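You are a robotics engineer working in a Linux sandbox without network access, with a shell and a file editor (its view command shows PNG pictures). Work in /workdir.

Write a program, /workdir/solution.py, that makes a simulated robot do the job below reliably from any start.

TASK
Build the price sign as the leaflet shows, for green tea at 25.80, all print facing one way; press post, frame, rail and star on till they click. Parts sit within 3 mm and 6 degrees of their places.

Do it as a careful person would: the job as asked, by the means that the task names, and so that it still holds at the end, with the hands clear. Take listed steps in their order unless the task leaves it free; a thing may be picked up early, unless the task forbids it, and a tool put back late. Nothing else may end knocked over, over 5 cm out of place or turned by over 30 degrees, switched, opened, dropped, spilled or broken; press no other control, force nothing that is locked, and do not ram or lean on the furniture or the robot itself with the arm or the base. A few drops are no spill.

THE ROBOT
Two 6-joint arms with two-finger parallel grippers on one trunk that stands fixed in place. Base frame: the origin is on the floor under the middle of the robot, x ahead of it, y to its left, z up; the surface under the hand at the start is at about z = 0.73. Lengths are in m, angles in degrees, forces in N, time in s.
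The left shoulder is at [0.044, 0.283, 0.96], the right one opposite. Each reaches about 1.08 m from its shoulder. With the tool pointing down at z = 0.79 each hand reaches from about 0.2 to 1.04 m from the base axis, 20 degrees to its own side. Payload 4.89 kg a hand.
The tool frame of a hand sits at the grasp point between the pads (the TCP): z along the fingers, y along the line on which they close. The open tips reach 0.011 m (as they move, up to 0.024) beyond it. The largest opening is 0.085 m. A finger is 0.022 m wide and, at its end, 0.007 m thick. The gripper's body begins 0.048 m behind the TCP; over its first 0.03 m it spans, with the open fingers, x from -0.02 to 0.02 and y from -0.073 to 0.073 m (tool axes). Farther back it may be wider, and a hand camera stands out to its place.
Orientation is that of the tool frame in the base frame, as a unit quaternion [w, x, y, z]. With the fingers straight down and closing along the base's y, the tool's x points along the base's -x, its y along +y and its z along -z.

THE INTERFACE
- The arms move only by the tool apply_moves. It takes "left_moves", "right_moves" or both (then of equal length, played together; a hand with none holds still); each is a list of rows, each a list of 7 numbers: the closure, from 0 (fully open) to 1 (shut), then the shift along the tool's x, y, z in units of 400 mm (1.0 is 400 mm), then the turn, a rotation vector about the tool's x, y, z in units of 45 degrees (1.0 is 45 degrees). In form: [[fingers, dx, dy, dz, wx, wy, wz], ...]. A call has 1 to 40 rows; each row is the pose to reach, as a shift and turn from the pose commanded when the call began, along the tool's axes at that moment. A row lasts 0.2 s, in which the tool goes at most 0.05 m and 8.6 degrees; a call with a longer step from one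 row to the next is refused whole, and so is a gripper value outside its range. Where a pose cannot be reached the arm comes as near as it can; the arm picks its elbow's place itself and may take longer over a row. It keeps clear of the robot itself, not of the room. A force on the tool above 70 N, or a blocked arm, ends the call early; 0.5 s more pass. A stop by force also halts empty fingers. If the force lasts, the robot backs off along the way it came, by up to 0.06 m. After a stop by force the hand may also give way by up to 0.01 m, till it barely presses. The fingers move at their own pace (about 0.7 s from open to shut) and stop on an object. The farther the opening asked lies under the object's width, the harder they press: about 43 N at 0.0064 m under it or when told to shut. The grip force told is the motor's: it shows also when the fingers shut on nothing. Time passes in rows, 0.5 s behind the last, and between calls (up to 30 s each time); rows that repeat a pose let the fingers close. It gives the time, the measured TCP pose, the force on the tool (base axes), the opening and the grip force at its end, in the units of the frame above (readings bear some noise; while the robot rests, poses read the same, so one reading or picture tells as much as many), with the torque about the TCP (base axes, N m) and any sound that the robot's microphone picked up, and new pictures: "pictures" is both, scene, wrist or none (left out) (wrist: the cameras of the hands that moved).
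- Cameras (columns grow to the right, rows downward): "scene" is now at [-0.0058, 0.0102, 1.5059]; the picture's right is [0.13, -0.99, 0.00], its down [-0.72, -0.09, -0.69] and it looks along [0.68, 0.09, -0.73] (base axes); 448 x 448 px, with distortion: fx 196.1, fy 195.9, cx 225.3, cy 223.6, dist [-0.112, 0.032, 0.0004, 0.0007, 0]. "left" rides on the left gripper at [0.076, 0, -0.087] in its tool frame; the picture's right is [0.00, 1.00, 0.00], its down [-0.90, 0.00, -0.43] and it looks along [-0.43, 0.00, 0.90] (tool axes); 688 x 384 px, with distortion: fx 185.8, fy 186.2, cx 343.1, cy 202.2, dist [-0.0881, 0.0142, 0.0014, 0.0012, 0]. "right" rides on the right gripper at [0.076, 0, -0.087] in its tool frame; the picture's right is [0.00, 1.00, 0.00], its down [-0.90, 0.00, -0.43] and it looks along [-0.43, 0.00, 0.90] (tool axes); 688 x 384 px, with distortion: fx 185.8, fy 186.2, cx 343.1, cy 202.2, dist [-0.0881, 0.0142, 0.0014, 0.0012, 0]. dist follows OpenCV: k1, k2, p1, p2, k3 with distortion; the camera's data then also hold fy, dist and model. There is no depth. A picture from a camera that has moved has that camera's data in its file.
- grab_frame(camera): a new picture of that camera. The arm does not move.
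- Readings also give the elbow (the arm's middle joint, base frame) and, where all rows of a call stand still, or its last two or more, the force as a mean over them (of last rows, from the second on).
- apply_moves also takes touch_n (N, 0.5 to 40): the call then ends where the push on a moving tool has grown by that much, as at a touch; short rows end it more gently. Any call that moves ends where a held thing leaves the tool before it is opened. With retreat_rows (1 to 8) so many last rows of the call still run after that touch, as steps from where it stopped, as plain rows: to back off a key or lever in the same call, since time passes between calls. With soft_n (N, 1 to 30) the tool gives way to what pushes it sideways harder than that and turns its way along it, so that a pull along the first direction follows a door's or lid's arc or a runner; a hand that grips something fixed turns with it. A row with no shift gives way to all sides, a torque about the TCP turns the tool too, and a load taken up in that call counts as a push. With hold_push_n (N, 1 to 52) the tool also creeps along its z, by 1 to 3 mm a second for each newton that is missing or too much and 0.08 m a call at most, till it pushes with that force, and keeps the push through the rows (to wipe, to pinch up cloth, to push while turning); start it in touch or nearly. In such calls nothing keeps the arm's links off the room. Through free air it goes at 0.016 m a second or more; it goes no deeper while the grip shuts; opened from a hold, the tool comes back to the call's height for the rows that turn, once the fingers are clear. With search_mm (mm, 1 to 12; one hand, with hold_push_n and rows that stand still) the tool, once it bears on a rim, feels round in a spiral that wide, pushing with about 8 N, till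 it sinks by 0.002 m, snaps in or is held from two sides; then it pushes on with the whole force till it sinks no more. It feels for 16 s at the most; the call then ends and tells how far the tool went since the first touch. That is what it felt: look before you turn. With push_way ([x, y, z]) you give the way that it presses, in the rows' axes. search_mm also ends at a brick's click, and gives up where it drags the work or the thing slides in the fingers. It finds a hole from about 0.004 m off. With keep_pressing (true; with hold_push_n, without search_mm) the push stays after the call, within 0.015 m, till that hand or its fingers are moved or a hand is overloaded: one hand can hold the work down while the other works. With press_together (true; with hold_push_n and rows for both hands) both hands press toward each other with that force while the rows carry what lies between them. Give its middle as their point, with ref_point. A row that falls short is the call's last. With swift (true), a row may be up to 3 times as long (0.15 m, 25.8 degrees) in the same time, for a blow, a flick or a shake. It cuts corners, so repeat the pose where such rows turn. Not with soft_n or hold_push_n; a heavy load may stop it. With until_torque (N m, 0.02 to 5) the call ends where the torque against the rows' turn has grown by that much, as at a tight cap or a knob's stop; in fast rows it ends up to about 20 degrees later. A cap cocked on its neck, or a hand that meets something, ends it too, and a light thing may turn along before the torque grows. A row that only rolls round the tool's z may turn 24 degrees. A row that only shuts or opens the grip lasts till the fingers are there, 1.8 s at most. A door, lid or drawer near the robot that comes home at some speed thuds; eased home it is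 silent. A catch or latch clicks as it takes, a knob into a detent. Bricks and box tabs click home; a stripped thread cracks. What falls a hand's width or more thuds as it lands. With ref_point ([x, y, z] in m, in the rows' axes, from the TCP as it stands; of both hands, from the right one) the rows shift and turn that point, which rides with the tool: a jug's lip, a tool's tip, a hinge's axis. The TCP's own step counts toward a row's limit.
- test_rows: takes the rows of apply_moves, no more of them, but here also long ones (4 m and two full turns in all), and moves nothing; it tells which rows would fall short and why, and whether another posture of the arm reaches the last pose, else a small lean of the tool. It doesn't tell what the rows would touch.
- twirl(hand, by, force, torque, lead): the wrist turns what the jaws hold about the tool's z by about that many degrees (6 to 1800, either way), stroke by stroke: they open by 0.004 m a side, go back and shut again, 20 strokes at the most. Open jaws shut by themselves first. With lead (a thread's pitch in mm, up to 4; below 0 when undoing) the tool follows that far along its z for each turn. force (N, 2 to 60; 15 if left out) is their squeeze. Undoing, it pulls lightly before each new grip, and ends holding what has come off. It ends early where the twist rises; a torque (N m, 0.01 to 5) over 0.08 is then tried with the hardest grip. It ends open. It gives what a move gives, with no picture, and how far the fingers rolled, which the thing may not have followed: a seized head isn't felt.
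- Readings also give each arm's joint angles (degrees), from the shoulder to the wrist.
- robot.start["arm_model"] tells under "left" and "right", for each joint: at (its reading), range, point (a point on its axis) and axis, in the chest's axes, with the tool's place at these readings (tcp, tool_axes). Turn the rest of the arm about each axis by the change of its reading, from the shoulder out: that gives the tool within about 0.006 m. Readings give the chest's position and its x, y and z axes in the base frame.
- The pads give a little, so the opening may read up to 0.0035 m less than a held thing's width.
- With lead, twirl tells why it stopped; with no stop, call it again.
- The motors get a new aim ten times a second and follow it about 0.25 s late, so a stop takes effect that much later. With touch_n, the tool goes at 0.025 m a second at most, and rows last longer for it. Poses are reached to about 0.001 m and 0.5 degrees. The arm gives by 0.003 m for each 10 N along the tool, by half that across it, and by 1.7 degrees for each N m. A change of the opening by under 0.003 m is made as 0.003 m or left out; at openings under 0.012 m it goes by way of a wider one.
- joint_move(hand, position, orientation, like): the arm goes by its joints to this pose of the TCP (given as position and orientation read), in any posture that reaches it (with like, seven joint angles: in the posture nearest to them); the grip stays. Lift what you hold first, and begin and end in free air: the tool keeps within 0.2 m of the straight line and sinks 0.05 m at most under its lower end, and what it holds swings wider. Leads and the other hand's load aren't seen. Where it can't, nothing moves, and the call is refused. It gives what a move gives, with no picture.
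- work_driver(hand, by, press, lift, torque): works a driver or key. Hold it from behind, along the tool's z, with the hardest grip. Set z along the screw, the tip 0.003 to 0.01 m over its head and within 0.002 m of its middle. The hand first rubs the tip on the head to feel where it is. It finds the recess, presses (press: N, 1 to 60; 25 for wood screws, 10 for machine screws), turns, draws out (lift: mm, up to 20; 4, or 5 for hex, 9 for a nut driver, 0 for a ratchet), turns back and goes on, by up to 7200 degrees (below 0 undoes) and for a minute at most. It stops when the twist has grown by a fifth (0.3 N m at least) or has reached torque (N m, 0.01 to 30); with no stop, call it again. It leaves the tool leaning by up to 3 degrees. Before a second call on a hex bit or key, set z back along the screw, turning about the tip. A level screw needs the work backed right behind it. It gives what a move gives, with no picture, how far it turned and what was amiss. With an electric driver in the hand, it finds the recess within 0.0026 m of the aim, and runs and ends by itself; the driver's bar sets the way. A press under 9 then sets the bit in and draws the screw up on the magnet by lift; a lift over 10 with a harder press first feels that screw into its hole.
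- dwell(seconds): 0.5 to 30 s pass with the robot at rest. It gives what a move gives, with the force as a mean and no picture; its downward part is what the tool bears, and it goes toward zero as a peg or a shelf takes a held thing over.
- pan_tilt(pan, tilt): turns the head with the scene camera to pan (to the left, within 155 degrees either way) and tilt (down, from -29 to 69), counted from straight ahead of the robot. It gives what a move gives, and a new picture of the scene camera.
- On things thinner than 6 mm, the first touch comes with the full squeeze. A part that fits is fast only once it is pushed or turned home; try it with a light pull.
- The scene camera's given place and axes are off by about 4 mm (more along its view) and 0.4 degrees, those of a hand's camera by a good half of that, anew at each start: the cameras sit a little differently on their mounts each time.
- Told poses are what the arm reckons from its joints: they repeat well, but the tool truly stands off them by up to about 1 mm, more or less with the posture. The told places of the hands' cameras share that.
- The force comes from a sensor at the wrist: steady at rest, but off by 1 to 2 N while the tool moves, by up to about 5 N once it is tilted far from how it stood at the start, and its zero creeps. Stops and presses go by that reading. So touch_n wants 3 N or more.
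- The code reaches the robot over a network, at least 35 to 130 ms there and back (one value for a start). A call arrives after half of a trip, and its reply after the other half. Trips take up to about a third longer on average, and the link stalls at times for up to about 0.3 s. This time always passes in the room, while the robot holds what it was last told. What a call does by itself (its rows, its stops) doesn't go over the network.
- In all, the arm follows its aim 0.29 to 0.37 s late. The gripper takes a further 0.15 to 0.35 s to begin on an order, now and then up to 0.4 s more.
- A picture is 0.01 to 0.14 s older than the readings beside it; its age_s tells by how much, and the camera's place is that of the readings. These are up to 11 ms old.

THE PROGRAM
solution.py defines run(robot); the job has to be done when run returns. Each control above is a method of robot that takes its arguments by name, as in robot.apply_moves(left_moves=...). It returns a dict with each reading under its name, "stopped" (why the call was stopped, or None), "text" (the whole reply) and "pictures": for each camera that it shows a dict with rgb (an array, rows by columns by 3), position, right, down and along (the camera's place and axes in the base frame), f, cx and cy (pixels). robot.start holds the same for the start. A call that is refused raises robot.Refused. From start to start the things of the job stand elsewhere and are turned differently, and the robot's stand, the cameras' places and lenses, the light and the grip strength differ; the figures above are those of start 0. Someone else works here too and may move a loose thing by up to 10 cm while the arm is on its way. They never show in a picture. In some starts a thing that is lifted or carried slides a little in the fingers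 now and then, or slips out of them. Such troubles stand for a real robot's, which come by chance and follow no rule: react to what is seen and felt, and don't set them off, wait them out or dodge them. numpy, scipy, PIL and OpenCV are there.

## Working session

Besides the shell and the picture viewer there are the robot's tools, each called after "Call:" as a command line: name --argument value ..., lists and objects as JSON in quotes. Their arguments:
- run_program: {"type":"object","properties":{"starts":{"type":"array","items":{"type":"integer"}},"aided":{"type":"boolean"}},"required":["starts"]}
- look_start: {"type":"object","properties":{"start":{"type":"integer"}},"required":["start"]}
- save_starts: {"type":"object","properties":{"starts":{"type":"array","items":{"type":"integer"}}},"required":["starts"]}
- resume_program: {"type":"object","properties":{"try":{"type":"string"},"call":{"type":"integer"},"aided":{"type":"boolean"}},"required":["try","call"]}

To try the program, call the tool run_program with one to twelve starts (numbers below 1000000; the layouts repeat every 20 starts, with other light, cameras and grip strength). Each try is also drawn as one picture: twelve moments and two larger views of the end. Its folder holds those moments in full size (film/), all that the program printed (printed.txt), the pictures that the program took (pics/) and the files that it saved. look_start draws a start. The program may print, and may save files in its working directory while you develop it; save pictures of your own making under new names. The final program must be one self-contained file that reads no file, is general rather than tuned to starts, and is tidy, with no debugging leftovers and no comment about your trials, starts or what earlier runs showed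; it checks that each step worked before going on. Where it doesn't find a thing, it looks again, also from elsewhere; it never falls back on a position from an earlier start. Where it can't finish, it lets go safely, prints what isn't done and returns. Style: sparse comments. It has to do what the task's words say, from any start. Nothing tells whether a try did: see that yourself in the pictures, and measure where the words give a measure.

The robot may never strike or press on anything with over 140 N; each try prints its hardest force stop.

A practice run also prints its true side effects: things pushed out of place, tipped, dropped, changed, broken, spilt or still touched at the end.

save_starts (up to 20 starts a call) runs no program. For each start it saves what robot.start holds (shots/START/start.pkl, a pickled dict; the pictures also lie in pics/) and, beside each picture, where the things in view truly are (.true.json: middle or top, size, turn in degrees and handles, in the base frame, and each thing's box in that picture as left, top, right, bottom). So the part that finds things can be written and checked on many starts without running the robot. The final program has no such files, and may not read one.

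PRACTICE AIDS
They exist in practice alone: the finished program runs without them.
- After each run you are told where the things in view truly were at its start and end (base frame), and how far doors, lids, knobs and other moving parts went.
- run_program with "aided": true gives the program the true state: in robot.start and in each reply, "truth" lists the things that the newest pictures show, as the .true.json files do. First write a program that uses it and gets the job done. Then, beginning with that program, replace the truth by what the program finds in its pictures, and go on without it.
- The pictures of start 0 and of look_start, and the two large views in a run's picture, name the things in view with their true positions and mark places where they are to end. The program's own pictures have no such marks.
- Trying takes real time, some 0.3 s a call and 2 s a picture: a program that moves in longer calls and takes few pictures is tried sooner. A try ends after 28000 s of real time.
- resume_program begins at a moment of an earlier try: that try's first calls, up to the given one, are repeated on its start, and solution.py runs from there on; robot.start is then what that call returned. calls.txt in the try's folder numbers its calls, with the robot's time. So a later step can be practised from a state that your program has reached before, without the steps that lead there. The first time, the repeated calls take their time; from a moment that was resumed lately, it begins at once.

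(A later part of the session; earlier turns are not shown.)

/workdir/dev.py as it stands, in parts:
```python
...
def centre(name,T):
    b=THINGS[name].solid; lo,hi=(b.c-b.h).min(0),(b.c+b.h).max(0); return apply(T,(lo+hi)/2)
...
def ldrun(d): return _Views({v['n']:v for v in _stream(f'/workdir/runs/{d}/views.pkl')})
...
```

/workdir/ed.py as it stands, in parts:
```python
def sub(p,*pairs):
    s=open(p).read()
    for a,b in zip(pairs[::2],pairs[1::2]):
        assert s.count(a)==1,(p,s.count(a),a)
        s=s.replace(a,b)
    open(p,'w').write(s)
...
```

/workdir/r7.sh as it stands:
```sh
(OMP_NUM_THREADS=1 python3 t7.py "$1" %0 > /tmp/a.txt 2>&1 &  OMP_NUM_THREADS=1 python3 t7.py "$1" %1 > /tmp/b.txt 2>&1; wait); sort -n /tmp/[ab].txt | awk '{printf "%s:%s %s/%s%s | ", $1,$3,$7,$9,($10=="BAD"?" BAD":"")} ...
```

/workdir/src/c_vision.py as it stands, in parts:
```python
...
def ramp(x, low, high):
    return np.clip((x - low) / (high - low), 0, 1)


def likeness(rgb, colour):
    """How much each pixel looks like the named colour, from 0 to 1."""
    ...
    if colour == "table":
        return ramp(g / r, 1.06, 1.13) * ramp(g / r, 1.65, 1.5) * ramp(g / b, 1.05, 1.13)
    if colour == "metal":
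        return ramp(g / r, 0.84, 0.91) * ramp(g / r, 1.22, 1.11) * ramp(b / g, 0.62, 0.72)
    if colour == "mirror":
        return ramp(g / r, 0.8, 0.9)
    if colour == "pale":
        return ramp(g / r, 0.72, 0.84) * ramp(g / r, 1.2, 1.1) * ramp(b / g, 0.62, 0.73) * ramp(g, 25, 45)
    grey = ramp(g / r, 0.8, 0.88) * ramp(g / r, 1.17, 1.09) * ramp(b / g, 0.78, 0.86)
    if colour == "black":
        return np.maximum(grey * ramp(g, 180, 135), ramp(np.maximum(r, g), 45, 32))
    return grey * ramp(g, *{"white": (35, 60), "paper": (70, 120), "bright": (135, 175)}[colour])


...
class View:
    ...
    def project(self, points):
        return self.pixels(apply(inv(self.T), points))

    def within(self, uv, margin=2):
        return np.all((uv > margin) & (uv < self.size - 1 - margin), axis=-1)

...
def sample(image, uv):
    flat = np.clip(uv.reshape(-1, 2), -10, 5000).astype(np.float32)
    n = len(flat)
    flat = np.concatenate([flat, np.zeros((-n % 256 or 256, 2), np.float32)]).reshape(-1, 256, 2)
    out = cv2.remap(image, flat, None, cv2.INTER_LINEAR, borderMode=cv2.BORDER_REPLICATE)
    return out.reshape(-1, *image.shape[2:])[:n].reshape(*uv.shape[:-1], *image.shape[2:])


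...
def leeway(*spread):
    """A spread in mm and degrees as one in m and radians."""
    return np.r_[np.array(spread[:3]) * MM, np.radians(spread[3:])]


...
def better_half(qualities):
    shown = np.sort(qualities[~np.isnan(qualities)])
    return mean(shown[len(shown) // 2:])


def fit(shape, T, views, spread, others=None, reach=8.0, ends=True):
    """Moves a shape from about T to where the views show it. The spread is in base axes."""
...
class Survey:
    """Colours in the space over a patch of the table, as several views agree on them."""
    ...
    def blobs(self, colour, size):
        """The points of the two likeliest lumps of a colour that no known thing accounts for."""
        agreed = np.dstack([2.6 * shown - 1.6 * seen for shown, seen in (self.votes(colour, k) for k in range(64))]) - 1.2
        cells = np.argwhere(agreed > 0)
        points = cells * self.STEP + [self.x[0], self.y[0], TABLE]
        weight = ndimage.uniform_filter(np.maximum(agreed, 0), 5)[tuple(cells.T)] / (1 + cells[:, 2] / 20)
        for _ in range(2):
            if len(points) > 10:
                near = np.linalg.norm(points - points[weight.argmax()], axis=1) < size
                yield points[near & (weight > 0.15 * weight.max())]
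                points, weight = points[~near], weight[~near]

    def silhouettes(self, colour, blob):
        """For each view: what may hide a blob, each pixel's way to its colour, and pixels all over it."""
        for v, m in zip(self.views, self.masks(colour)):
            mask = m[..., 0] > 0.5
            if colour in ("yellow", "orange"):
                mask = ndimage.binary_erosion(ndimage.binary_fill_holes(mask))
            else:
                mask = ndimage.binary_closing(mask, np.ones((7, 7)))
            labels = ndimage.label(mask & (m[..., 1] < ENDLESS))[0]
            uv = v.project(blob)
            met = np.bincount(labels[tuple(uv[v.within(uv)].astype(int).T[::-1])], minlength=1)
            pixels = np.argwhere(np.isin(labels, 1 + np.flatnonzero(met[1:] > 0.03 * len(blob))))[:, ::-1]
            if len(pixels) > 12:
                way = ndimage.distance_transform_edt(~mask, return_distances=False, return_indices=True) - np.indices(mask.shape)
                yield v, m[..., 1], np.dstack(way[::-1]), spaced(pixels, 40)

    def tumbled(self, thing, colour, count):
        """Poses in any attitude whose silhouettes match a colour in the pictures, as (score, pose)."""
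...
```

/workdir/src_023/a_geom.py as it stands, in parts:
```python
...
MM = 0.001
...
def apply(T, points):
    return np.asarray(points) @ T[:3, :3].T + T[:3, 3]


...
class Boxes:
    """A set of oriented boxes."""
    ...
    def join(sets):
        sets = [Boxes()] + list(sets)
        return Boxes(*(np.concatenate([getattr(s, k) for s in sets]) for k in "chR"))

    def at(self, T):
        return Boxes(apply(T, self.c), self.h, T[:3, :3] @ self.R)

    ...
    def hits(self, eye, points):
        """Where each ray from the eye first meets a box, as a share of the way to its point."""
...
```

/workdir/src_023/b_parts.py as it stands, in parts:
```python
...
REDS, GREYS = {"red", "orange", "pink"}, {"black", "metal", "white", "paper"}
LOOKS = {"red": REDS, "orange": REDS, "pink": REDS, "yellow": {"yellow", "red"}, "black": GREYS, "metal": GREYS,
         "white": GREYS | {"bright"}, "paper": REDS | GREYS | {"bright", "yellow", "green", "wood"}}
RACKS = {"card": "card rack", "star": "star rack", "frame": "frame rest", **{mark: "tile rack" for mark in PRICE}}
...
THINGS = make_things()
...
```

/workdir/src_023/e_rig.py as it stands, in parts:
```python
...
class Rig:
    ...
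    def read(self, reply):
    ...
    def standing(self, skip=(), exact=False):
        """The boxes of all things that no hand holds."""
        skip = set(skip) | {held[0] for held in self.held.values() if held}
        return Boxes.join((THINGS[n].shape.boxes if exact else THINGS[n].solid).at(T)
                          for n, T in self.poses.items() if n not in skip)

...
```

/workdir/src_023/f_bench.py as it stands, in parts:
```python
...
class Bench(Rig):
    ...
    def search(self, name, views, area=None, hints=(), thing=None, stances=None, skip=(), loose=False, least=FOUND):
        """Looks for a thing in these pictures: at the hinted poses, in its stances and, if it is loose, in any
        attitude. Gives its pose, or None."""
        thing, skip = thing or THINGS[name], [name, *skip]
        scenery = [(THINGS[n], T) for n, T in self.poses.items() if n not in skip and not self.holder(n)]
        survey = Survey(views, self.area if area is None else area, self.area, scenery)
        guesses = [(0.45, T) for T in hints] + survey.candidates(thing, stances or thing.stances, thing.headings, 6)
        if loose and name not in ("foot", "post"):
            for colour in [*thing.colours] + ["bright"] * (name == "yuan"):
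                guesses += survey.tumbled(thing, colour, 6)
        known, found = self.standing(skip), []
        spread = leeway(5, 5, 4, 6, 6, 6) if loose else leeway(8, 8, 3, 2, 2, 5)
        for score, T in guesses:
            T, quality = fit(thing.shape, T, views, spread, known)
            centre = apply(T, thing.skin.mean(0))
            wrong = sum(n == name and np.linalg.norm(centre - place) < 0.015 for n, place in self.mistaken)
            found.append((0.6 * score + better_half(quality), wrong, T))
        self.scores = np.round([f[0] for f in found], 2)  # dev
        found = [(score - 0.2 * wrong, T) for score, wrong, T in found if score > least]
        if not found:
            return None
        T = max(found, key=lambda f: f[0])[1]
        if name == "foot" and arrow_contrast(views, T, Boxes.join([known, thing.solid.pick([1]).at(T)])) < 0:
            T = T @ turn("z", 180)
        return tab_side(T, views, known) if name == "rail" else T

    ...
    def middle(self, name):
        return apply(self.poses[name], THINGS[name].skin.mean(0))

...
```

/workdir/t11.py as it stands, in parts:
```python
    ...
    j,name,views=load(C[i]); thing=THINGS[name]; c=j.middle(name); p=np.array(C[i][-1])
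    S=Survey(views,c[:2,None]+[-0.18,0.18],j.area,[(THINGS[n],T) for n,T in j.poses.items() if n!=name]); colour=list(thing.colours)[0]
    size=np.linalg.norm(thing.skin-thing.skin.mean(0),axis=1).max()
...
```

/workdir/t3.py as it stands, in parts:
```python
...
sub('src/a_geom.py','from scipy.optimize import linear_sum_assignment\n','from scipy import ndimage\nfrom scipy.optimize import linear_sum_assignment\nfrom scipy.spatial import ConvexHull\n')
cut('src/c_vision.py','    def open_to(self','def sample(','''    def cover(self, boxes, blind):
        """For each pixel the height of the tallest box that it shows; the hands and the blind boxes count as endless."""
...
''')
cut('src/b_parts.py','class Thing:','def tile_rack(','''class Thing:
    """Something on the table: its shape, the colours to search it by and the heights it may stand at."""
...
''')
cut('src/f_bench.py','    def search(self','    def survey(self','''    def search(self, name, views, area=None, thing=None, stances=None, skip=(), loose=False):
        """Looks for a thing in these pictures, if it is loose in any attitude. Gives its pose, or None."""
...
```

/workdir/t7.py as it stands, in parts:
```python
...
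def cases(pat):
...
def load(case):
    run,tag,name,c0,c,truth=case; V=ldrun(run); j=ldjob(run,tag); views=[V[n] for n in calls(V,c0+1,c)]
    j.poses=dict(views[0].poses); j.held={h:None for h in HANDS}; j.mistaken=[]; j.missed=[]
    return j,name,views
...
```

View /workdir/v/a.png

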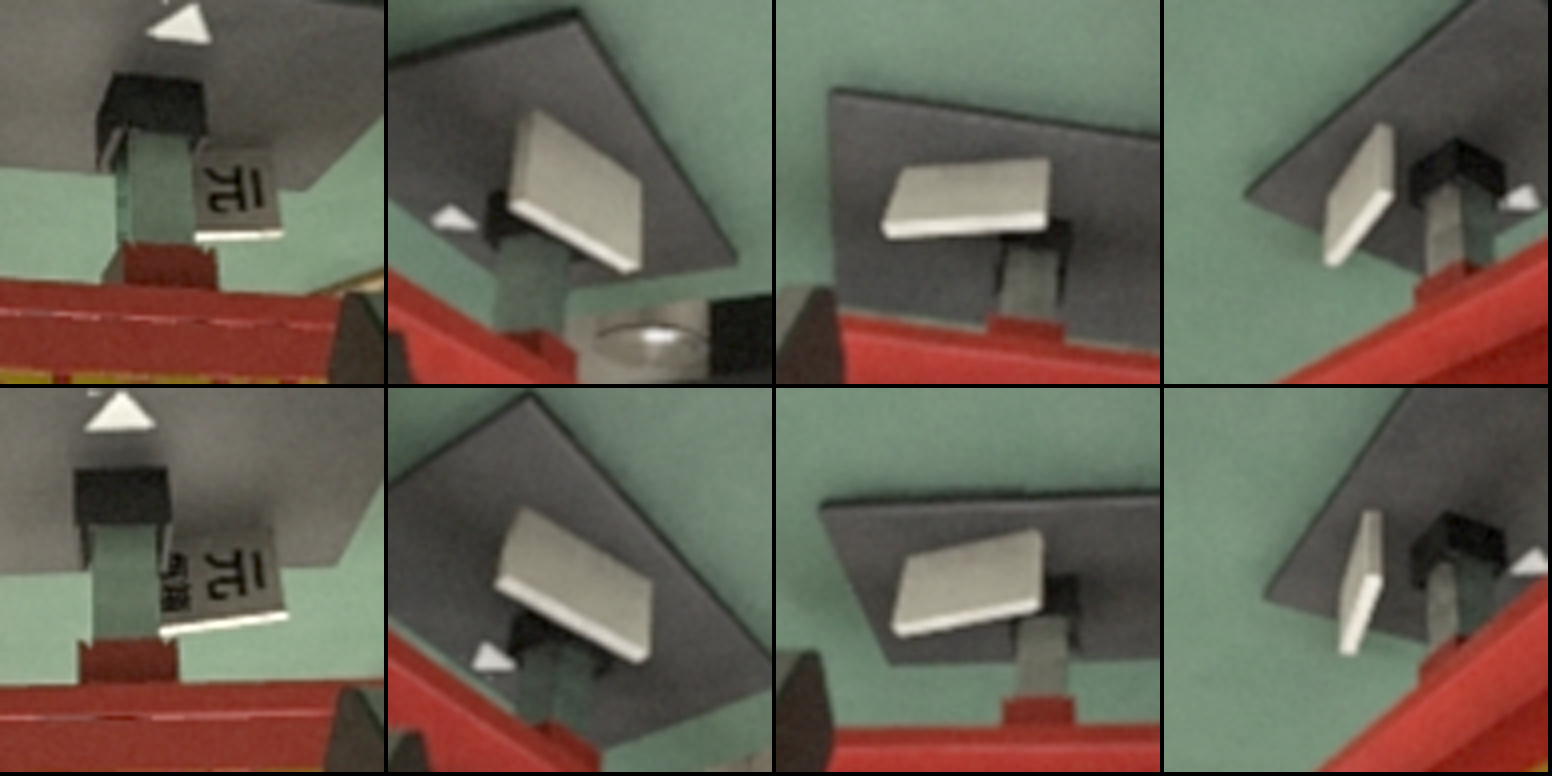

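```bash
cd /workdir && cat > /tmp/s3.py <<'E'
exec(open('dev.py').read())
import os
def col(v,P,others):
    uv=v.project(P); ok=v.within(uv)&(Boxes.join([others,v.hidden]).hits(v.T[:3,3],P)>1)
    return sample(v.rgb,uv[ok])+3 if ok.sum()>5 else None
g=np.stack(np.meshgrid(np.linspace(-1,1,9),np.linspace(-1,1,9)),-1).reshape(-1,2)
for run in sorted(os.listdir('runs')):
    if run[:3] not in ('021','022','023'): continue
    V=ldrun(run); A=[];B=[]
    for n in list(V)[12:110:2]:
        v=V[n]
        if v.hand=='scene' or 'foot' not in v.poses or 'yuan' not in v.poses: V[n]=None; continue
        held=[h[0] for h in v.held.values() if h]
        oth=lambda s: Boxes.join(THINGS[k].solid.at(T) for k,T in v.poses.items() if k not in held and k!=s)
        if np.linalg.norm(v.T[:3,3]-v.poses['foot'][:3,3])<0.45:
            P=np.c_[g[:,0]*80,g[:,1]*50,np.full(81,12.5)]; P=P[np.abs(P[:,0])>30]
            c=col(v,apply(v.poses['foot'],P*MM),oth('foot'))
            if c is not None and not held: A.append(np.median(c,0))
        T=v.poses['yuan']
        if 'yuan' not in held and np.linalg.norm(v.T[:3,3]-T[:3,3])<0.3:
            s=np.sign((v.T[:3,3]-T[:3,3])@T[:3,1]); c=col(v,apply(T,np.c_[g[:,0]*12,np.full(81,3.5*s),42+g[:,1]*12]*MM),oth('yuan'))
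            if c is not None: B.append(np.percentile(c,70,axis=0))
        V[n]=None
    f=lambda A: 'n%d g %.0f-%.0f b/g %.2f-%.2f b/r %.2f-%.2f'%(len(A),*[x for a in (A[:,1],A[:,2]/A[:,1],A[:,2]/A[:,0]) for x in np.percentile(a,[10,90])]) if len(A) else '-'
    print(run[-2:],'foot',f(np.array(A)),'| yuan',f(np.array(B)),flush=True)
E
OMP_NUM_THREADS=1 python3 /tmp/s3.py
```

```text
40 foot n13 g 39-57 b/g 0.90-0.93 b/r 0.84-0.90 | yuan n9 g 57-136 b/g 0.79-0.88 b/r 0.42-0.82
41 foot n12 g 40-65 b/g 0.89-0.93 b/r 0.83-0.93 | yuan n9 g 67-117 b/g 0.81-0.86 b/r 0.60-0.80
42 foot n11 g 41-64 b/g 0.89-0.94 b/r 0.83-0.91 | yuan n10 g 85-132 b/g 0.82-0.87 b/r 0.70-0.89
43 foot n9 g 38-51 b/g 0.89-0.92 b/r 0.84-0.87 | yuan n8 g 55-176 b/g 0.82-0.89 b/r 0.35-0.84
44 foot n11 g 38-61 b/g 0.90-0.93 b/r 0.85-0.88 | yuan n8 g 65-131 b/g 0.81-0.87 b/r 0.52-0.80
45 foot n9 g 46-63 b/g 0.90-0.92 b/r 0.84-0.88 | yuan n7 g 85-202 b/g 0.80-0.90 b/r 0.64-0.85
46 foot n10 g 38-60 b/g 0.91-0.94 b/r 0.84-0.89 | yuan n10 g 47-133 b/g 0.79-0.91 b/r 0.46-0.86
47 foot n11 g 39-63 b/g 0.91-0.94 b/r 0.83-0.91 | yuan n9 g 50-131 b/g 0.76-0.88 b/r 0.44-0.82
48 foot n12 g 38-63 b/g 0.89-0.92 b/r 0.83-0.90 | yuan n9 g 58-131 b/g 0.77-0.84 b/r 0.47-0.78
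49 foot n22 g 39-69 b/g 0.90-0.93 b/r 0.84-0.91 | yuan n12 g 88-115 b/g 0.79-0.82 b/r 0.72-0.75
50 foot n11 g 40-52 b/g 0.91-0.94 b/r 0.85-0.91 | yuan n10 g 55-152 b/g 0.79-0.87 b/r 0.55-0.81
51 foot n12 g 43-64 b/g 0.88-0.93 b/r 0.84-0.90 | yuan n7 g 98-128 b/g 0.81-0.86 b/r 0.71-0.78
52 foot n12 g 40-57 b/g 0.91-0.93 b/r 0.85-0.90 | yuan n9 g 56-166 b/g 0.80-0.88 b/r 0.45-0.83
53 foot n12 g 44-61 b/g 0.90-0.93 b/r 0.82-0.88 | yuan n6 g 98-139 b/g 0.77-0.87 b/r 0.64-0.80
54 foot n10 g 45-63 b/g 0.89-0.93 b/r 0.85-0.88 | yuan n9 g 66-147 b/g 0.80-0.87 b/r 0.56-0.82
55 foot n10 g 40-64 b/g 0.89-0.92 b/r 0.81-0.88 | yuan n8 g 60-117 b/g 0.81-0.87 b/r 0.60-0.80
56 foot n12 g 39-64 b/g 0.90-0.93 b/r 0.84-0.90 | yuan n8 g 65-120 b/g 0.73-0.88 b/r 0.43-0.81
57 foot n8 g 43-65 b/g 0.89-0.93 b/r 0.81-0.90 | yuan n9 g 100-119 b/g 0.77-0.85 b/r 0.67-0.78
58 foot n11 g 41-61 b/g 0.91-0.95 b/r 0.83-0.92 | yuan n11 g 56-120 b/g 0.79-0.85 b/r 0.59-0.78
59 foot n12 g 42-66 b/g 0.89-0.92 b/r 0.83-0.88 | yuan n9 g 71-138 b/g 0.81-0.89 b/r 0.52-0.84
60 foot n10 g 42-58 b/g 0.89-0.95 b/r 0.85-0.93 | yuan n4 g 103-127 b/g 0.80-0.84 b/r 0.71-0.78
62 foot n11 g 42-67 b/g 0.90-0.94 b/r 0.85-0.92 | yuan n10 g 97-157 b/g 0.78-0.89 b/r 0.72-0.87
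63 foot n11 g 40-64 b/g 0.90-0.93 b/r 0.82-0.90 | yuan n6 g 86-152 b/g 0.80-0.91 b/r 0.71-0.87
67 foot n10 g 39-58 b/g 0.89-0.95 b/r 0.81-0.90 | yuan n9 g 103-175 b/g 0.79-0.89 b/r 0.74-0.94
69 foot n15 g 40-72 b/g 0.90-0.96 b/r 0.85-0.93 | yuan n4 g 98-112 b/g 0.77-0.80 b/r 0.69-0.72
74 foot n17 g 39-60 b/g 0.90-0.94 b/r 0.84-0.91 | yuan n9 g 105-155 b/g 0.80-0.89 b/r 0.77-0.97
```

```bash
cd /workdir && python3 - <<'E'
exec(open('ed.py').read())
sub('src/c_vision.py','''    grey = ramp(g / r, 0.8, 0.88)''','''    if colour == "ivory":
        return likeness(rgb, "pale") * ramp(g, 62, 82) * ramp(b / g - 0.08 * ramp(g, 110, 170), 0.91, 0.88)
    grey = ramp(g / r, 0.8, 0.88)''')
sub('src/f_bench.py','["bright"] * (name == "yuan")','["bright", "ivory"] * (name == "yuan")')
sub('src/b_parts.py','''"white": GREYS | {"bright"}, "paper": REDS | GREYS | {"bright", "yellow", "green", "wood"}}''','''"white": GREYS | {"bright", "ivory"}, "paper": REDS | GREYS | {"bright", "ivory", "yellow", "green", "wood"}}''')
E
python3 -c "
__name__='x'; exec(open('t7.py').read())
print(*[i for i,c in enumerate(cases('0[12]*')) if c[2]=='yuan'])" > /tmp/y.txt; cat /tmp/y.txt
cat > /tmp/s4.py <<'E'
__name__='x'; exec(open('t7.py').read())
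C=[c for c in cases('0[12]*') if c[2]=='yuan']
for i,case in enumerate(C):
    if i%2!=int(sys.argv[1]): continue
    j,name,views=load(case); thing=THINGS[name]; c=j.middle(name); p=np.array(case[-1])
    S=Survey(views,c[:2,None]+[-0.18,0.18],j.area,[(THINGS[n],T) for n,T in j.poses.items() if n!=name]); out=[]
    for colour in ('white','bright','ivory'):
        f=[]
        for score,T in S.tumbled(thing,colour,6):
            T,q=fit(thing.shape,T,views,leeway(5,5,4,6,6,6),j.standing([name])); f.append((0.6*score+better_half(q),np.linalg.norm(centre(name,T)-p)*1e3))
        out.append('%s %.2f/%.0f'%(colour,*max(f)) if f else colour+' -')
    print(case[0],case[4],len(views),p,*out,flush=True)
E
(OMP_NUM_THREADS=1 python3 /tmp/s4.py 0 > /tmp/a.txt 2>&1 & OMP_NUM_THREADS=1 python3 /tmp/s4.py 1 >/tmp/b.txt 2>&1; wait); sort /tmp/[ab].txt
```

```text
7 25 36 84 85 91 98 103 109 115 122 123
016_start1 488 4 [ 0.414 -0.056  0.733] white 1.40/1 bright 1.40/1 ivory -1.91/66
016_start16 426 4 [ 0.477 -0.191  0.747] white 1.10/1 bright 0.70/11 ivory -0.99/297
016_start8 564 4 [0.495 0.23  0.742] white -1.90/517 bright 1.43/1 ivory 0.69/173
019_start38 524 4 [ 0.519 -0.366  0.748] white -2.22/308 bright 0.41/7 ivory -2.17/305
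019_start38 533 4 [ 0.519 -0.366  0.748] white 1.19/1 bright 0.47/6 ivory -0.74/14
023_start60 520 4 [0.409 0.122 0.733] white 1.40/1 bright 1.40/1 ivory -1.15/31
023_start62 354 4 [ 0.67  -0.248  0.76 ] white 1.31/2 bright 0.98/16 ivory -1.60/41
023_start63 326 4 [ 0.74  -0.062  0.733] white 1.36/1 bright 1.34/2 ivory -0.05/231
023_start67 304 4 [ 0.606 -0.091  0.75 ] white 1.41/1 bright 1.40/1 ivory -1.47/414
023_start69 545 4 [ 0.42  -0.131  0.747] white 1.18/4 bright 0.90/4 ivory -2.00/251
023_start74 338 4 [ 0.473 -0.01   0.759] white -1.67/247 bright 0.75/23 ivory 0.75/9
023_start74 348 4 [ 0.473 -0.01   0.759] white -1.87/308 bright 0.57/17 ivory -2.11/319
```

```bash
cd /workdir && sed -i 's/colour=list(thing.colours)\[0\]/colour=os.environ.get("COL") or list(thing.colours)[0]/' t11.py && COL=ivory OMP_NUM_THREADS=1 python3 t11.py '023*' 3 34 35
```

```text
3 yuan [0.409 0.122 0.733] [(array([0.41 , 0.121, 0.737]), 535), (array([ 0.23 , -0.019,  0.736]), 815)]
34 yuan [ 0.473 -0.01   0.759] [(array([ 0.469, -0.015,  0.765]), 474), (array([0.201, 0.044, 0.738]), 422)]
35 yuan [ 0.473 -0.01   0.759] [(array([0.195, 0.029, 0.738]), 361), (array([0.187, 0.173, 0.736]), 388)]
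```

View /workdir/v/a.png

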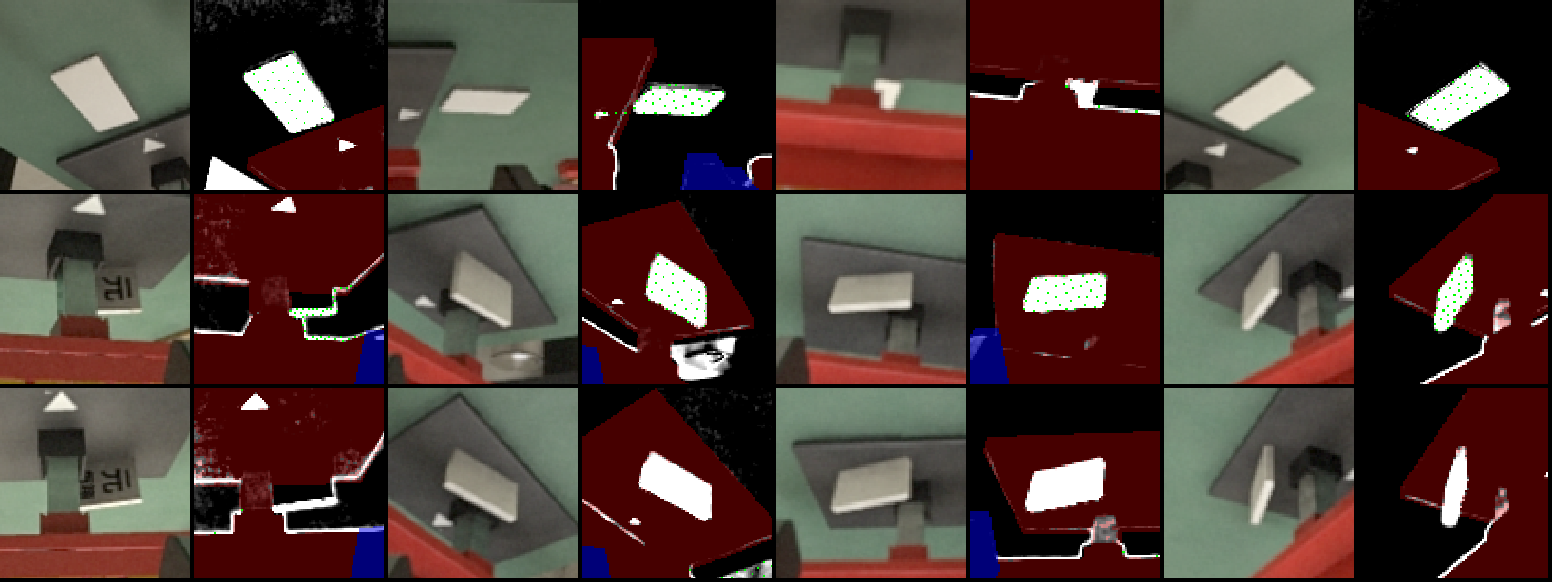

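```bash
cd /workdir && python3 - <<'E'
exec(open('ed.py').read())
sub('src/c_vision.py','''        cells = np.argwhere(agreed > 0)
''','''        on_x, on_y = ((a > low - 0.02) & (a < high + 0.02) for a, (low, high) in zip((self.x, self.y), self.table))
        cells = np.argwhere((agreed > 0) & np.outer(on_x, on_y)[..., None])
''','''                mask = ndimage.binary_closing(mask, np.ones((7, 7)))''','''                mask = ndimage.binary_opening(mask, np.ones((4, 4))) if colour == "ivory" else mask
                mask = ndimage.binary_closing(mask, np.ones((7, 7)))''')
E
(OMP_NUM_THREADS=1 python3 /tmp/s4.py 0 > /tmp/a.txt 2>&1 & OMP_NUM_THREADS=1 python3 /tmp/s4.py 1 >/tmp/b.txt 2>&1; wait); sort /tmp/[ab].txt
```

```text
016_start1 488 4 [ 0.414 -0.056  0.733] white 1.40/1 bright 1.40/1 ivory -1.34/43
016_start16 426 4 [ 0.477 -0.191  0.747] white 1.10/1 bright 0.70/11 ivory -1.01/297
016_start8 564 4 [0.495 0.23  0.742] white 1.38/1 bright 1.43/1 ivory 0.68/174
019_start38 524 4 [ 0.519 -0.366  0.748] white -2.22/308 bright 0.41/7 ivory -2.31/295
019_start38 533 4 [ 0.519 -0.366  0.748] white 1.19/1 bright 0.47/6 ivory 1.02/1
023_start60 520 4 [0.409 0.122 0.733] white 1.40/1 bright 1.40/1 ivory 1.39/1
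023_start62 354 4 [ 0.67  -0.248  0.76 ] white 1.31/2 bright 0.98/16 ivory -0.94/23
023_start63 326 4 [ 0.74  -0.062  0.733] white 1.36/1 bright 1.34/2 ivory 0.47/225
023_start67 304 4 [ 0.606 -0.091  0.75 ] white 1.41/1 bright 1.40/1 ivory -1.63/448
023_start69 545 4 [ 0.42  -0.131  0.747] white 1.18/4 bright 0.90/4 ivory -2.00/259
023_start74 338 4 [ 0.473 -0.01   0.759] white -1.96/299 bright 0.75/23 ivory 1.14/2
023_start74 348 4 [ 0.473 -0.01   0.759] white -1.55/279 bright 0.57/17 ivory 1.10/1
```

```bash
cd /workdir && cp src/c_vision.py /tmp/c_keep.py && sed -i 's/np.ones((4, 4))) if colour == "ivory" else mask/np.ones((4, 4))) if colour in ("ivory", "white") else mask/' src/c_vision.py && (OMP_NUM_THREADS=1 python3 /tmp/s4.py 0 > /tmp/a.txt 2>&1 & OMP_NUM_THREADS=1 python3 /tmp/s4.py 1 >/tmp/b.txt 2>&1; wait); sort /tmp/[ab].txt | cut -c1-75; cp /tmp/c_keep.py src/c_vision.py; echo; ./r7.sh '0[12]*'
```

```text
016_start1 488 4 [ 0.414 -0.056  0.733] white 1.44/1 bright 1.40/1 ivory -1
016_start16 426 4 [ 0.477 -0.191  0.747] white 1.13/1 bright 0.70/11 ivory 
016_start8 564 4 [0.495 0.23  0.742] white 1.37/1 bright 1.43/1 ivory 0.68/
019_start38 524 4 [ 0.519 -0.366  0.748] white -2.19/310 bright 0.41/7 ivor
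019_start38 533 4 [ 0.519 -0.366  0.748] white 0.95/1 bright 0.47/6 ivory 1
023_start60 520 4 [0.409 0.122 0.733] white 1.39/1 bright 1.40/1 ivory 1.39
023_start62 354 4 [ 0.67  -0.248  0.76 ] white 1.30/2 bright 0.98/16 ivory 
023_start63 326 4 [ 0.74  -0.062  0.733] white 1.36/1 bright 1.34/2 ivory 0
023_start67 304 4 [ 0.606 -0.091  0.75 ] white 1.42/1 bright 1.40/1 ivory -
023_start69 545 4 [ 0.42  -0.131  0.747] white 1.17/4 bright 0.90/4 ivory -
023_start74 338 4 [ 0.473 -0.01   0.759] white -1.44/358 bright 0.75/23 ivo
023_start74 348 4 [ 0.473 -0.01   0.759] white -1.28/256 bright 0.57/17 ivo
bash: ./r7.sh: Permission denied
```

```bash
cd /workdir; bash r7.sh '0[12]*' | tr '|' '\n' > /tmp/new.txt; wc -l /tmp/new.txt; grep BAD /tmp/new.txt | tr '\n' '|'; echo; grep -h BAD /tmp/[ab].txt | sort -n | cut -c1-110
```

```text
56 /tmp/new.txt
 12:frame 0.98/5.6 BAD | 14:frame 1.20/4.0 BAD | 18:frame 0.59/17.9 BAD | 41:frame 1.31/4.0 BAD |
    print(i,case[0],name,case[4],len(views),'best %.2f err %.1f'%(j.scores.max(),e),'' if e<4 else 'BAD off %.
    print(i,case[0],name,case[4],len(views),'best %.2f err %.1f'%(j.scores.max(),e),'' if e<4 else 'BAD off %.
12 016_start11 frame 152 4 best 0.98 err 5.6 BAD off 67 [0.7, 0.194, 0.773] 5s
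14 016_start11 frame 185 4 best 1.20 err 4.0 BAD off 24 [0.7, 0.194, 0.773] 5s
18 016_start13 frame 182 4 best 0.59 err 17.9 BAD off 25 [0.687, 0.143, 0.786] 5s
41 019_start22 frame 117 4 best 1.31 err 4.0 BAD off 40 [0.586, 0.114, 0.804] 5s
```

```bash
cd /workdir && tail -n 8 /tmp/a.txt | cut -c1-200; tail -n 8 /tmp/b.txt | cut -c1-200
```

```text
40 017_start9 rail 606 4 best 1.34 err 0.8  1s
Traceback (most recent call last):
  File "/workdir/t7.py", line 32, in <module>
    print(i,case[0],name,case[4],len(views),'best %.2f err %.1f'%(j.scores.max(),e),'' if e<4 else 'BAD off %.0f %s'%(np.linalg.norm((c-case[-1])[:2])*1e3,case[-1]),'%.0fs'%(time.time()-t),flush=True)
                                                                  ~~~~~~~~~~~~^^
ValueError: zero-size array to reduction operation maximum which has no identity
41 019_start22 frame 117 4 best 1.31 err 4.0 BAD off 40 [0.586, 0.114, 0.804] 5s
Traceback (most recent call last):
  File "/workdir/t7.py", line 32, in <module>
    print(i,case[0],name,case[4],len(views),'best %.2f err %.1f'%(j.scores.max(),e),'' if e<4 else 'BAD off %.0f %s'%(np.linalg.norm((c-case[-1])[:2])*1e3,case[-1]),'%.0fs'%(time.time()-t),flush=True)
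                                                                  ~~~~~~~~~~~~^^
ValueError: zero-size array to reduction operation maximum which has no identity
```

```bash
cd /workdir && sed -i 's/j.scores.max(),e)/max(j.scores,default=0),e)/' t7.py && (OMP_NUM_THREADS=1 python3 t7.py '0[12]*' $(seq 42 2 130) > /tmp/a.txt 2>&1 & OMP_NUM_THREADS=1 python3 t7.py '0[12]*' $(seq 43 2 130) > /tmp/b.txt 2>&1; wait); cat /tmp/[ab].txt | wc -l; grep -h BAD /tmp/[ab].txt | sort -n | cut -c1-110
```

```text
85
42 019_start22 . 178 4 best 0.00 err nan BAD off 6 [0.489, -0.015, 0.921] 0s
43 019_start22 . 188 4 best 0.00 err nan BAD off 6 [0.489, -0.015, 0.921] 0s
44 019_start22 . 198 4 best 0.00 err nan BAD off 324 [0.489, -0.015, 0.921] 0s
48 019_start22 rail 593 4 best 1.46 err 11.5 BAD off 37 [0.429, 0.039, 0.753] 2s
54 019_start23 2 422 4 best 1.40 err 55.4 BAD off 76 [0.515, 0.025, 0.749] 1s
56 019_start23 card 702 4 best 1.21 err 276.5 BAD off 189 [0.494, 0.239, 0.745] 1s
57 019_start23 card 718 4 best 1.18 err 276.7 BAD off 278 [0.494, 0.239, 0.745] 2s
61 019_start26 card 473 4 best 0.01 err nan BAD off 16 [0.379, 0.026, 0.853] 0s
62 019_start26 card 484 4 best 0.76 err 40.8 BAD off 16 [0.379, 0.026, 0.853] 1s
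63 019_start26 card 499 3 best 0.67 err 82.9 BAD off 0 [0.379, 0.026, 0.853] 1s
73 019_start35 5 309 4 best 1.41 err 461.5 BAD off 442 [0.753, -0.378, 0.735] 1s
74 019_start35 0 406 4 best 0.00 err nan BAD off 1037 [-0.493, -0.172, 0.003] 0s
75 019_start35 0 417 4 best 0.00 err nan BAD off 1037 [-0.493, -0.172, 0.003] 0s
76 019_start35 0 432 4 best 0.00 err nan BAD off 1405 [-0.493, -0.172, 0.003] 0s
84 019_start38 yuan 524 4 best 0.41 err nan BAD off 186 [0.519, -0.366, 0.748] 3s
88 023_start60 frame 127 4 best 0.41 err nan BAD off 76 [0.833, 0.234, 0.786] 5s
93 023_start60 card 617 4 best 1.24 err 147.0 BAD off 137 [0.541, 0.197, 0.732] 1s
113 023_start69 . 286 4 best 1.43 err 4.8 BAD off 76 [0.408, -0.122, 0.733] 1s
114 023_start69 . 361 4 best 1.41 err 279.5 BAD off 279 [0.408, -0.122, 0.733] 1s
```

```bash
cd /workdir && cat t9.py; cat drops.py | head -70; cat t8.py; grep -n COMPASS src/*.py
```

```text
# t9.py part-of-2 [indices]: kinematic recovery on the simulated drops
__name__='t9'; exec(open('drops.py').read())
D=pickle.load(open('drops.pkl','rb')); part=int(sys.argv[1]); idx=[int(a) for a in sys.argv[2:]] or range(part,len(D),2)
for i in idx:
    run,name,T=D[i]; j=fake(run,name); step,targets=step_of(j,name); t=time.time()
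    j.poses[name]=T; j.stray.add(name); j.unread|={name}&set(FRONTS); j.slots.pop(name,None); c=j.middle(name)
    for h in HANDS: j.tool[h]=shift(0.4,0.4*SIDE[h],1.08)@DOWN
    try:
        if c[2]<0.7: raise Trouble('off the table')
        hand=j.fetch(name,targets,step.depth+0.02,0); res='ok'
    except Trouble as e: res='FAIL '+str(e)
    print(i,run,name,np.round(c,3),'up',np.round(T[2,:3],1),res,[(h[0],round(float(g.cost),1),round(g.width*1e3),round((w-g.width)*1e3)) for h,g,w in j.pinched],'%.0fs'%(time.time()-t),flush=True)
# drops.py : resting poses of my own box models let go along the carry path (MuJoCo), saved to drops.pkl
exec(open('dev.py').read())
import mujoco, os
def geoms(B):
    return ''.join('<geom type="box" pos="%f %f %f" size="%f %f %f" quat="%f %f %f %f"/>'%(*c,*np.maximum(h,5e-4),*np.roll(Rotation.from_matrix(R).as_quat(),1)) for c,h,R in zip(B.c,B.h,B.R))
def drop(j,name,T,v,w):
    own=THINGS[name].solid
    xml='<mujoco><option timestep="0.001" cone="elliptic"/><default><geom friction="0.5" solref="0.005 0.6" density="900"/></default><worldbody>%s<body pos="%f %f %f" quat="%f %f %f %f"><freejoint/>%s</body></worldbody></mujoco>'%(geoms(Boxes.join([j.room,j.standing([name])])),*T[:3,3],*np.roll(Rotation.from_matrix(T[:3,:3]).as_quat(),1),geoms(own))
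    m=mujoco.MjModel.from_xml_string(xml); d=mujoco.MjData(m); d.qvel[:3]=v; d.qvel[3:]=w
    mujoco.mj_step(m,d,2000); return q2T(d.qpos[:3].copy(),d.qpos[3:].copy())
class Fake(Job):
    def follow(s,hand,path,**o):
        s.trace+= [(hand,T) for T in path]
        if path: s.tool[hand]=path[-1]
        s.width[hand]=max((1-s.closure[hand])*OPEN,s.gw.get(hand,0) if s.closure[hand]==1 else 0)
    def look(s,c): return None
    def refit(s,*a,**k): return 1
    def close_up(s,name,hand,again):
        if name in s.unread and s.poses[name][2,1]<-0.3: s.unread.discard(name)
        return []
    def measure(s,hand,views):
        name=s.held[hand][0]; T=s.carried(hand); s.poses[name]=T
        eye=(s.tool[OTHER[hand]]@MOUNT)[:3,3]
        if unit(apply(T,FRONTS[name][0].mean(0))-eye)@T[:3,1]>0.35 if name in FRONTS else 0: s.unread.discard(name)
    def pinch(s,name,hand,grip,width):
        s.gw[hand]=grip.width; s.pinched.append((hand,grip,width)); Job.pinch(s,name,hand,grip,width)
def fake(run,tag):
    j=ldjob(run,tag); j.__class__=Fake; j.trace=[]; j.gw={}; j.pinched=[]; j.missed=[]; return j
fit=lambda *a,**k:(None,[1])
def step_of(j,name):
    step=[s for s in STEPS if s.name==name][0]; return step,[j.poses[step.guides[0]]@p for p in step.places]
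if __name__=='__main__':
    rng=np.random.default_rng(0); out=[]
    for run in ('013_start0','013_start4','013_start5','013_start17','015_start10','013_start7','013_start2','013_start12','013_start3','013_start6','013_start15','016_start16'):
        for st in STEPS:
            name=st.name
            if not os.path.exists(f'runs/{run}/state_{name}.pkl'): continue
            try:
                j=fake(run,name); step,targets=step_of(j,name)
                hand=j.fetch(name,targets,step.depth+0.02,0); j.trace=[]
                top=max(apply(j.poses[n],THINGS[n].skin)[:,2].max() for n in j.built)
                P=min(targets,key=lambda P:j.strain(hand,P@j.held[hand][1]))
                j.travel(hand,raised(P@j.held[hand][1],max(step.depth,top-P[2,3])+0.02))
            except Trouble as e: print(run,name,e); continue
            path=[T@inv(j.held[hand][1]) for h,T in j.trace if h==hand]; j.held={h:None for h in HANDS}
            for _ in range(2):
                k=rng.integers(1,len(path)); T=drop(j,name,path[k],(path[k]-path[k-1])[:3,3]/0.2,rng.normal(0,1.5,3)); out.append((run,name,T))
    pickle.dump(out,open('drops.pkl','wb')); print(len(out))
__name__='t9'; exec(open('drops.py').read())
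import traceback
D=pickle.load(open('drops.pkl','rb'))
def prep(i):
    run,name,T=D[i]; j=fake(run,name); step,targets=step_of(j,name)
    j.poses[name]=T; j.stray.add(name); j.unread|={name}&set(FRONTS); j.slots.pop(name,None)
    for h in HANDS: j.tool[h]=shift(0.4,0.4*SIDE[h],1.08)@DOWN
    return j,name,targets,step.depth+0.02
_travel=Rig.travel
def tr(s,hand,goal):
    try: _travel(s,hand,goal)
    except Trouble:
        c=s.gauge(hand,beside=s.tool[OTHER[hand]]); print('  no way',hand,s.tool[hand][:3,3],'->',goal[:3,3],'z',goal[:3,2],'x',goal[:3,0],'q',np.degrees(s.arms[hand].solve(goal)).round(),'clear',c(s.tool[hand]),c(goal),'other',s.tool[OTHER[hand]][:3,3],s.tool[OTHER[hand]][:3,2],[f.name for f in traceback.extract_stack()[-3:-1]]); raise
Fake.travel=tr
for i in map(int,sys.argv[1:]):
    j,name,targets,rise=prep(i); print(i,name)
    t=time.time()
    try: j.fetch(name,targets,rise,0); print("ok",len(j.trace),round(time.time()-t), np.max([apart(a[1],b[1]) for a,b in zip(j.trace,j.trace[1:]) if a[0]==b[0]],axis=0))
    except Trouble as e: print(e)
    for h,g,w in j.pinched: print('  ',h,'tips',apply(g.T,[0,0,tip(g.width)])*1e3,'y',g.T[:3,1].round(2),'z',g.T[:3,2].round(2),'x',g.T[:3,0].round(2),'world z',(D[i][2]@g.T)[:3,2].round(2))
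src/e_rig.py:17:COMPASS = [turn("z", a)[:3, 0] for a in range(0, 360, 45)]
```

```bash
cd /workdir && (OMP_NUM_THREADS=1 timeout 560 python3 t9.py 0 > /tmp/a.txt 2>&1 & OMP_NUM_THREADS=1 timeout 560 python3 t9.py 1 > /tmp/b.txt 2>&1; wait); cat /tmp/[ab].txt | wc -l; grep -h FAIL /tmp/[ab].txt | sort -n | cut -c1-150
```

```text
203
7 013_start0 2 [ 0.585 -0.29   0.733] up [0. 1. 0.] FAIL the other hand cannot take the 2 [('r', 1.2, 38, 20)] 11s
49 013_start5 . [ 0.543 -0.134  0.737] up [-1.  0.  0.] FAIL the other hand cannot take the . [('r', 0.7, 6, 20)] 8s
69 013_start17 frame [ 0.132 -0.094 -2.176] up [ 0.9 -0.3  0.3] FAIL off the table [] 0s
82 013_start17 card [ 0.521 -0.131  0.742] up [-0.  -0.9 -0.4] FAIL no way to take the card [] 1s
83 013_start17 card [0.744 0.228 0.754] up [-0.  -0.9  0.5] FAIL no way to take the card [] 2s
90 015_start10 yuan [ 0.437 -0.142  0.747] up [-1. -0. -0.] FAIL the other hand cannot take the yuan [('r', 0.5, 6, 20)] 9s
112 013_start7 yuan [ -0.037   0.309 -11.327] up [ 0.5 -0.6  0.7] FAIL off the table [] 0s
170 013_start3 yuan [ -0.214   0.569 -13.749] up [-0.2 -0.6 -0.8] FAIL off the table [] 0s
```

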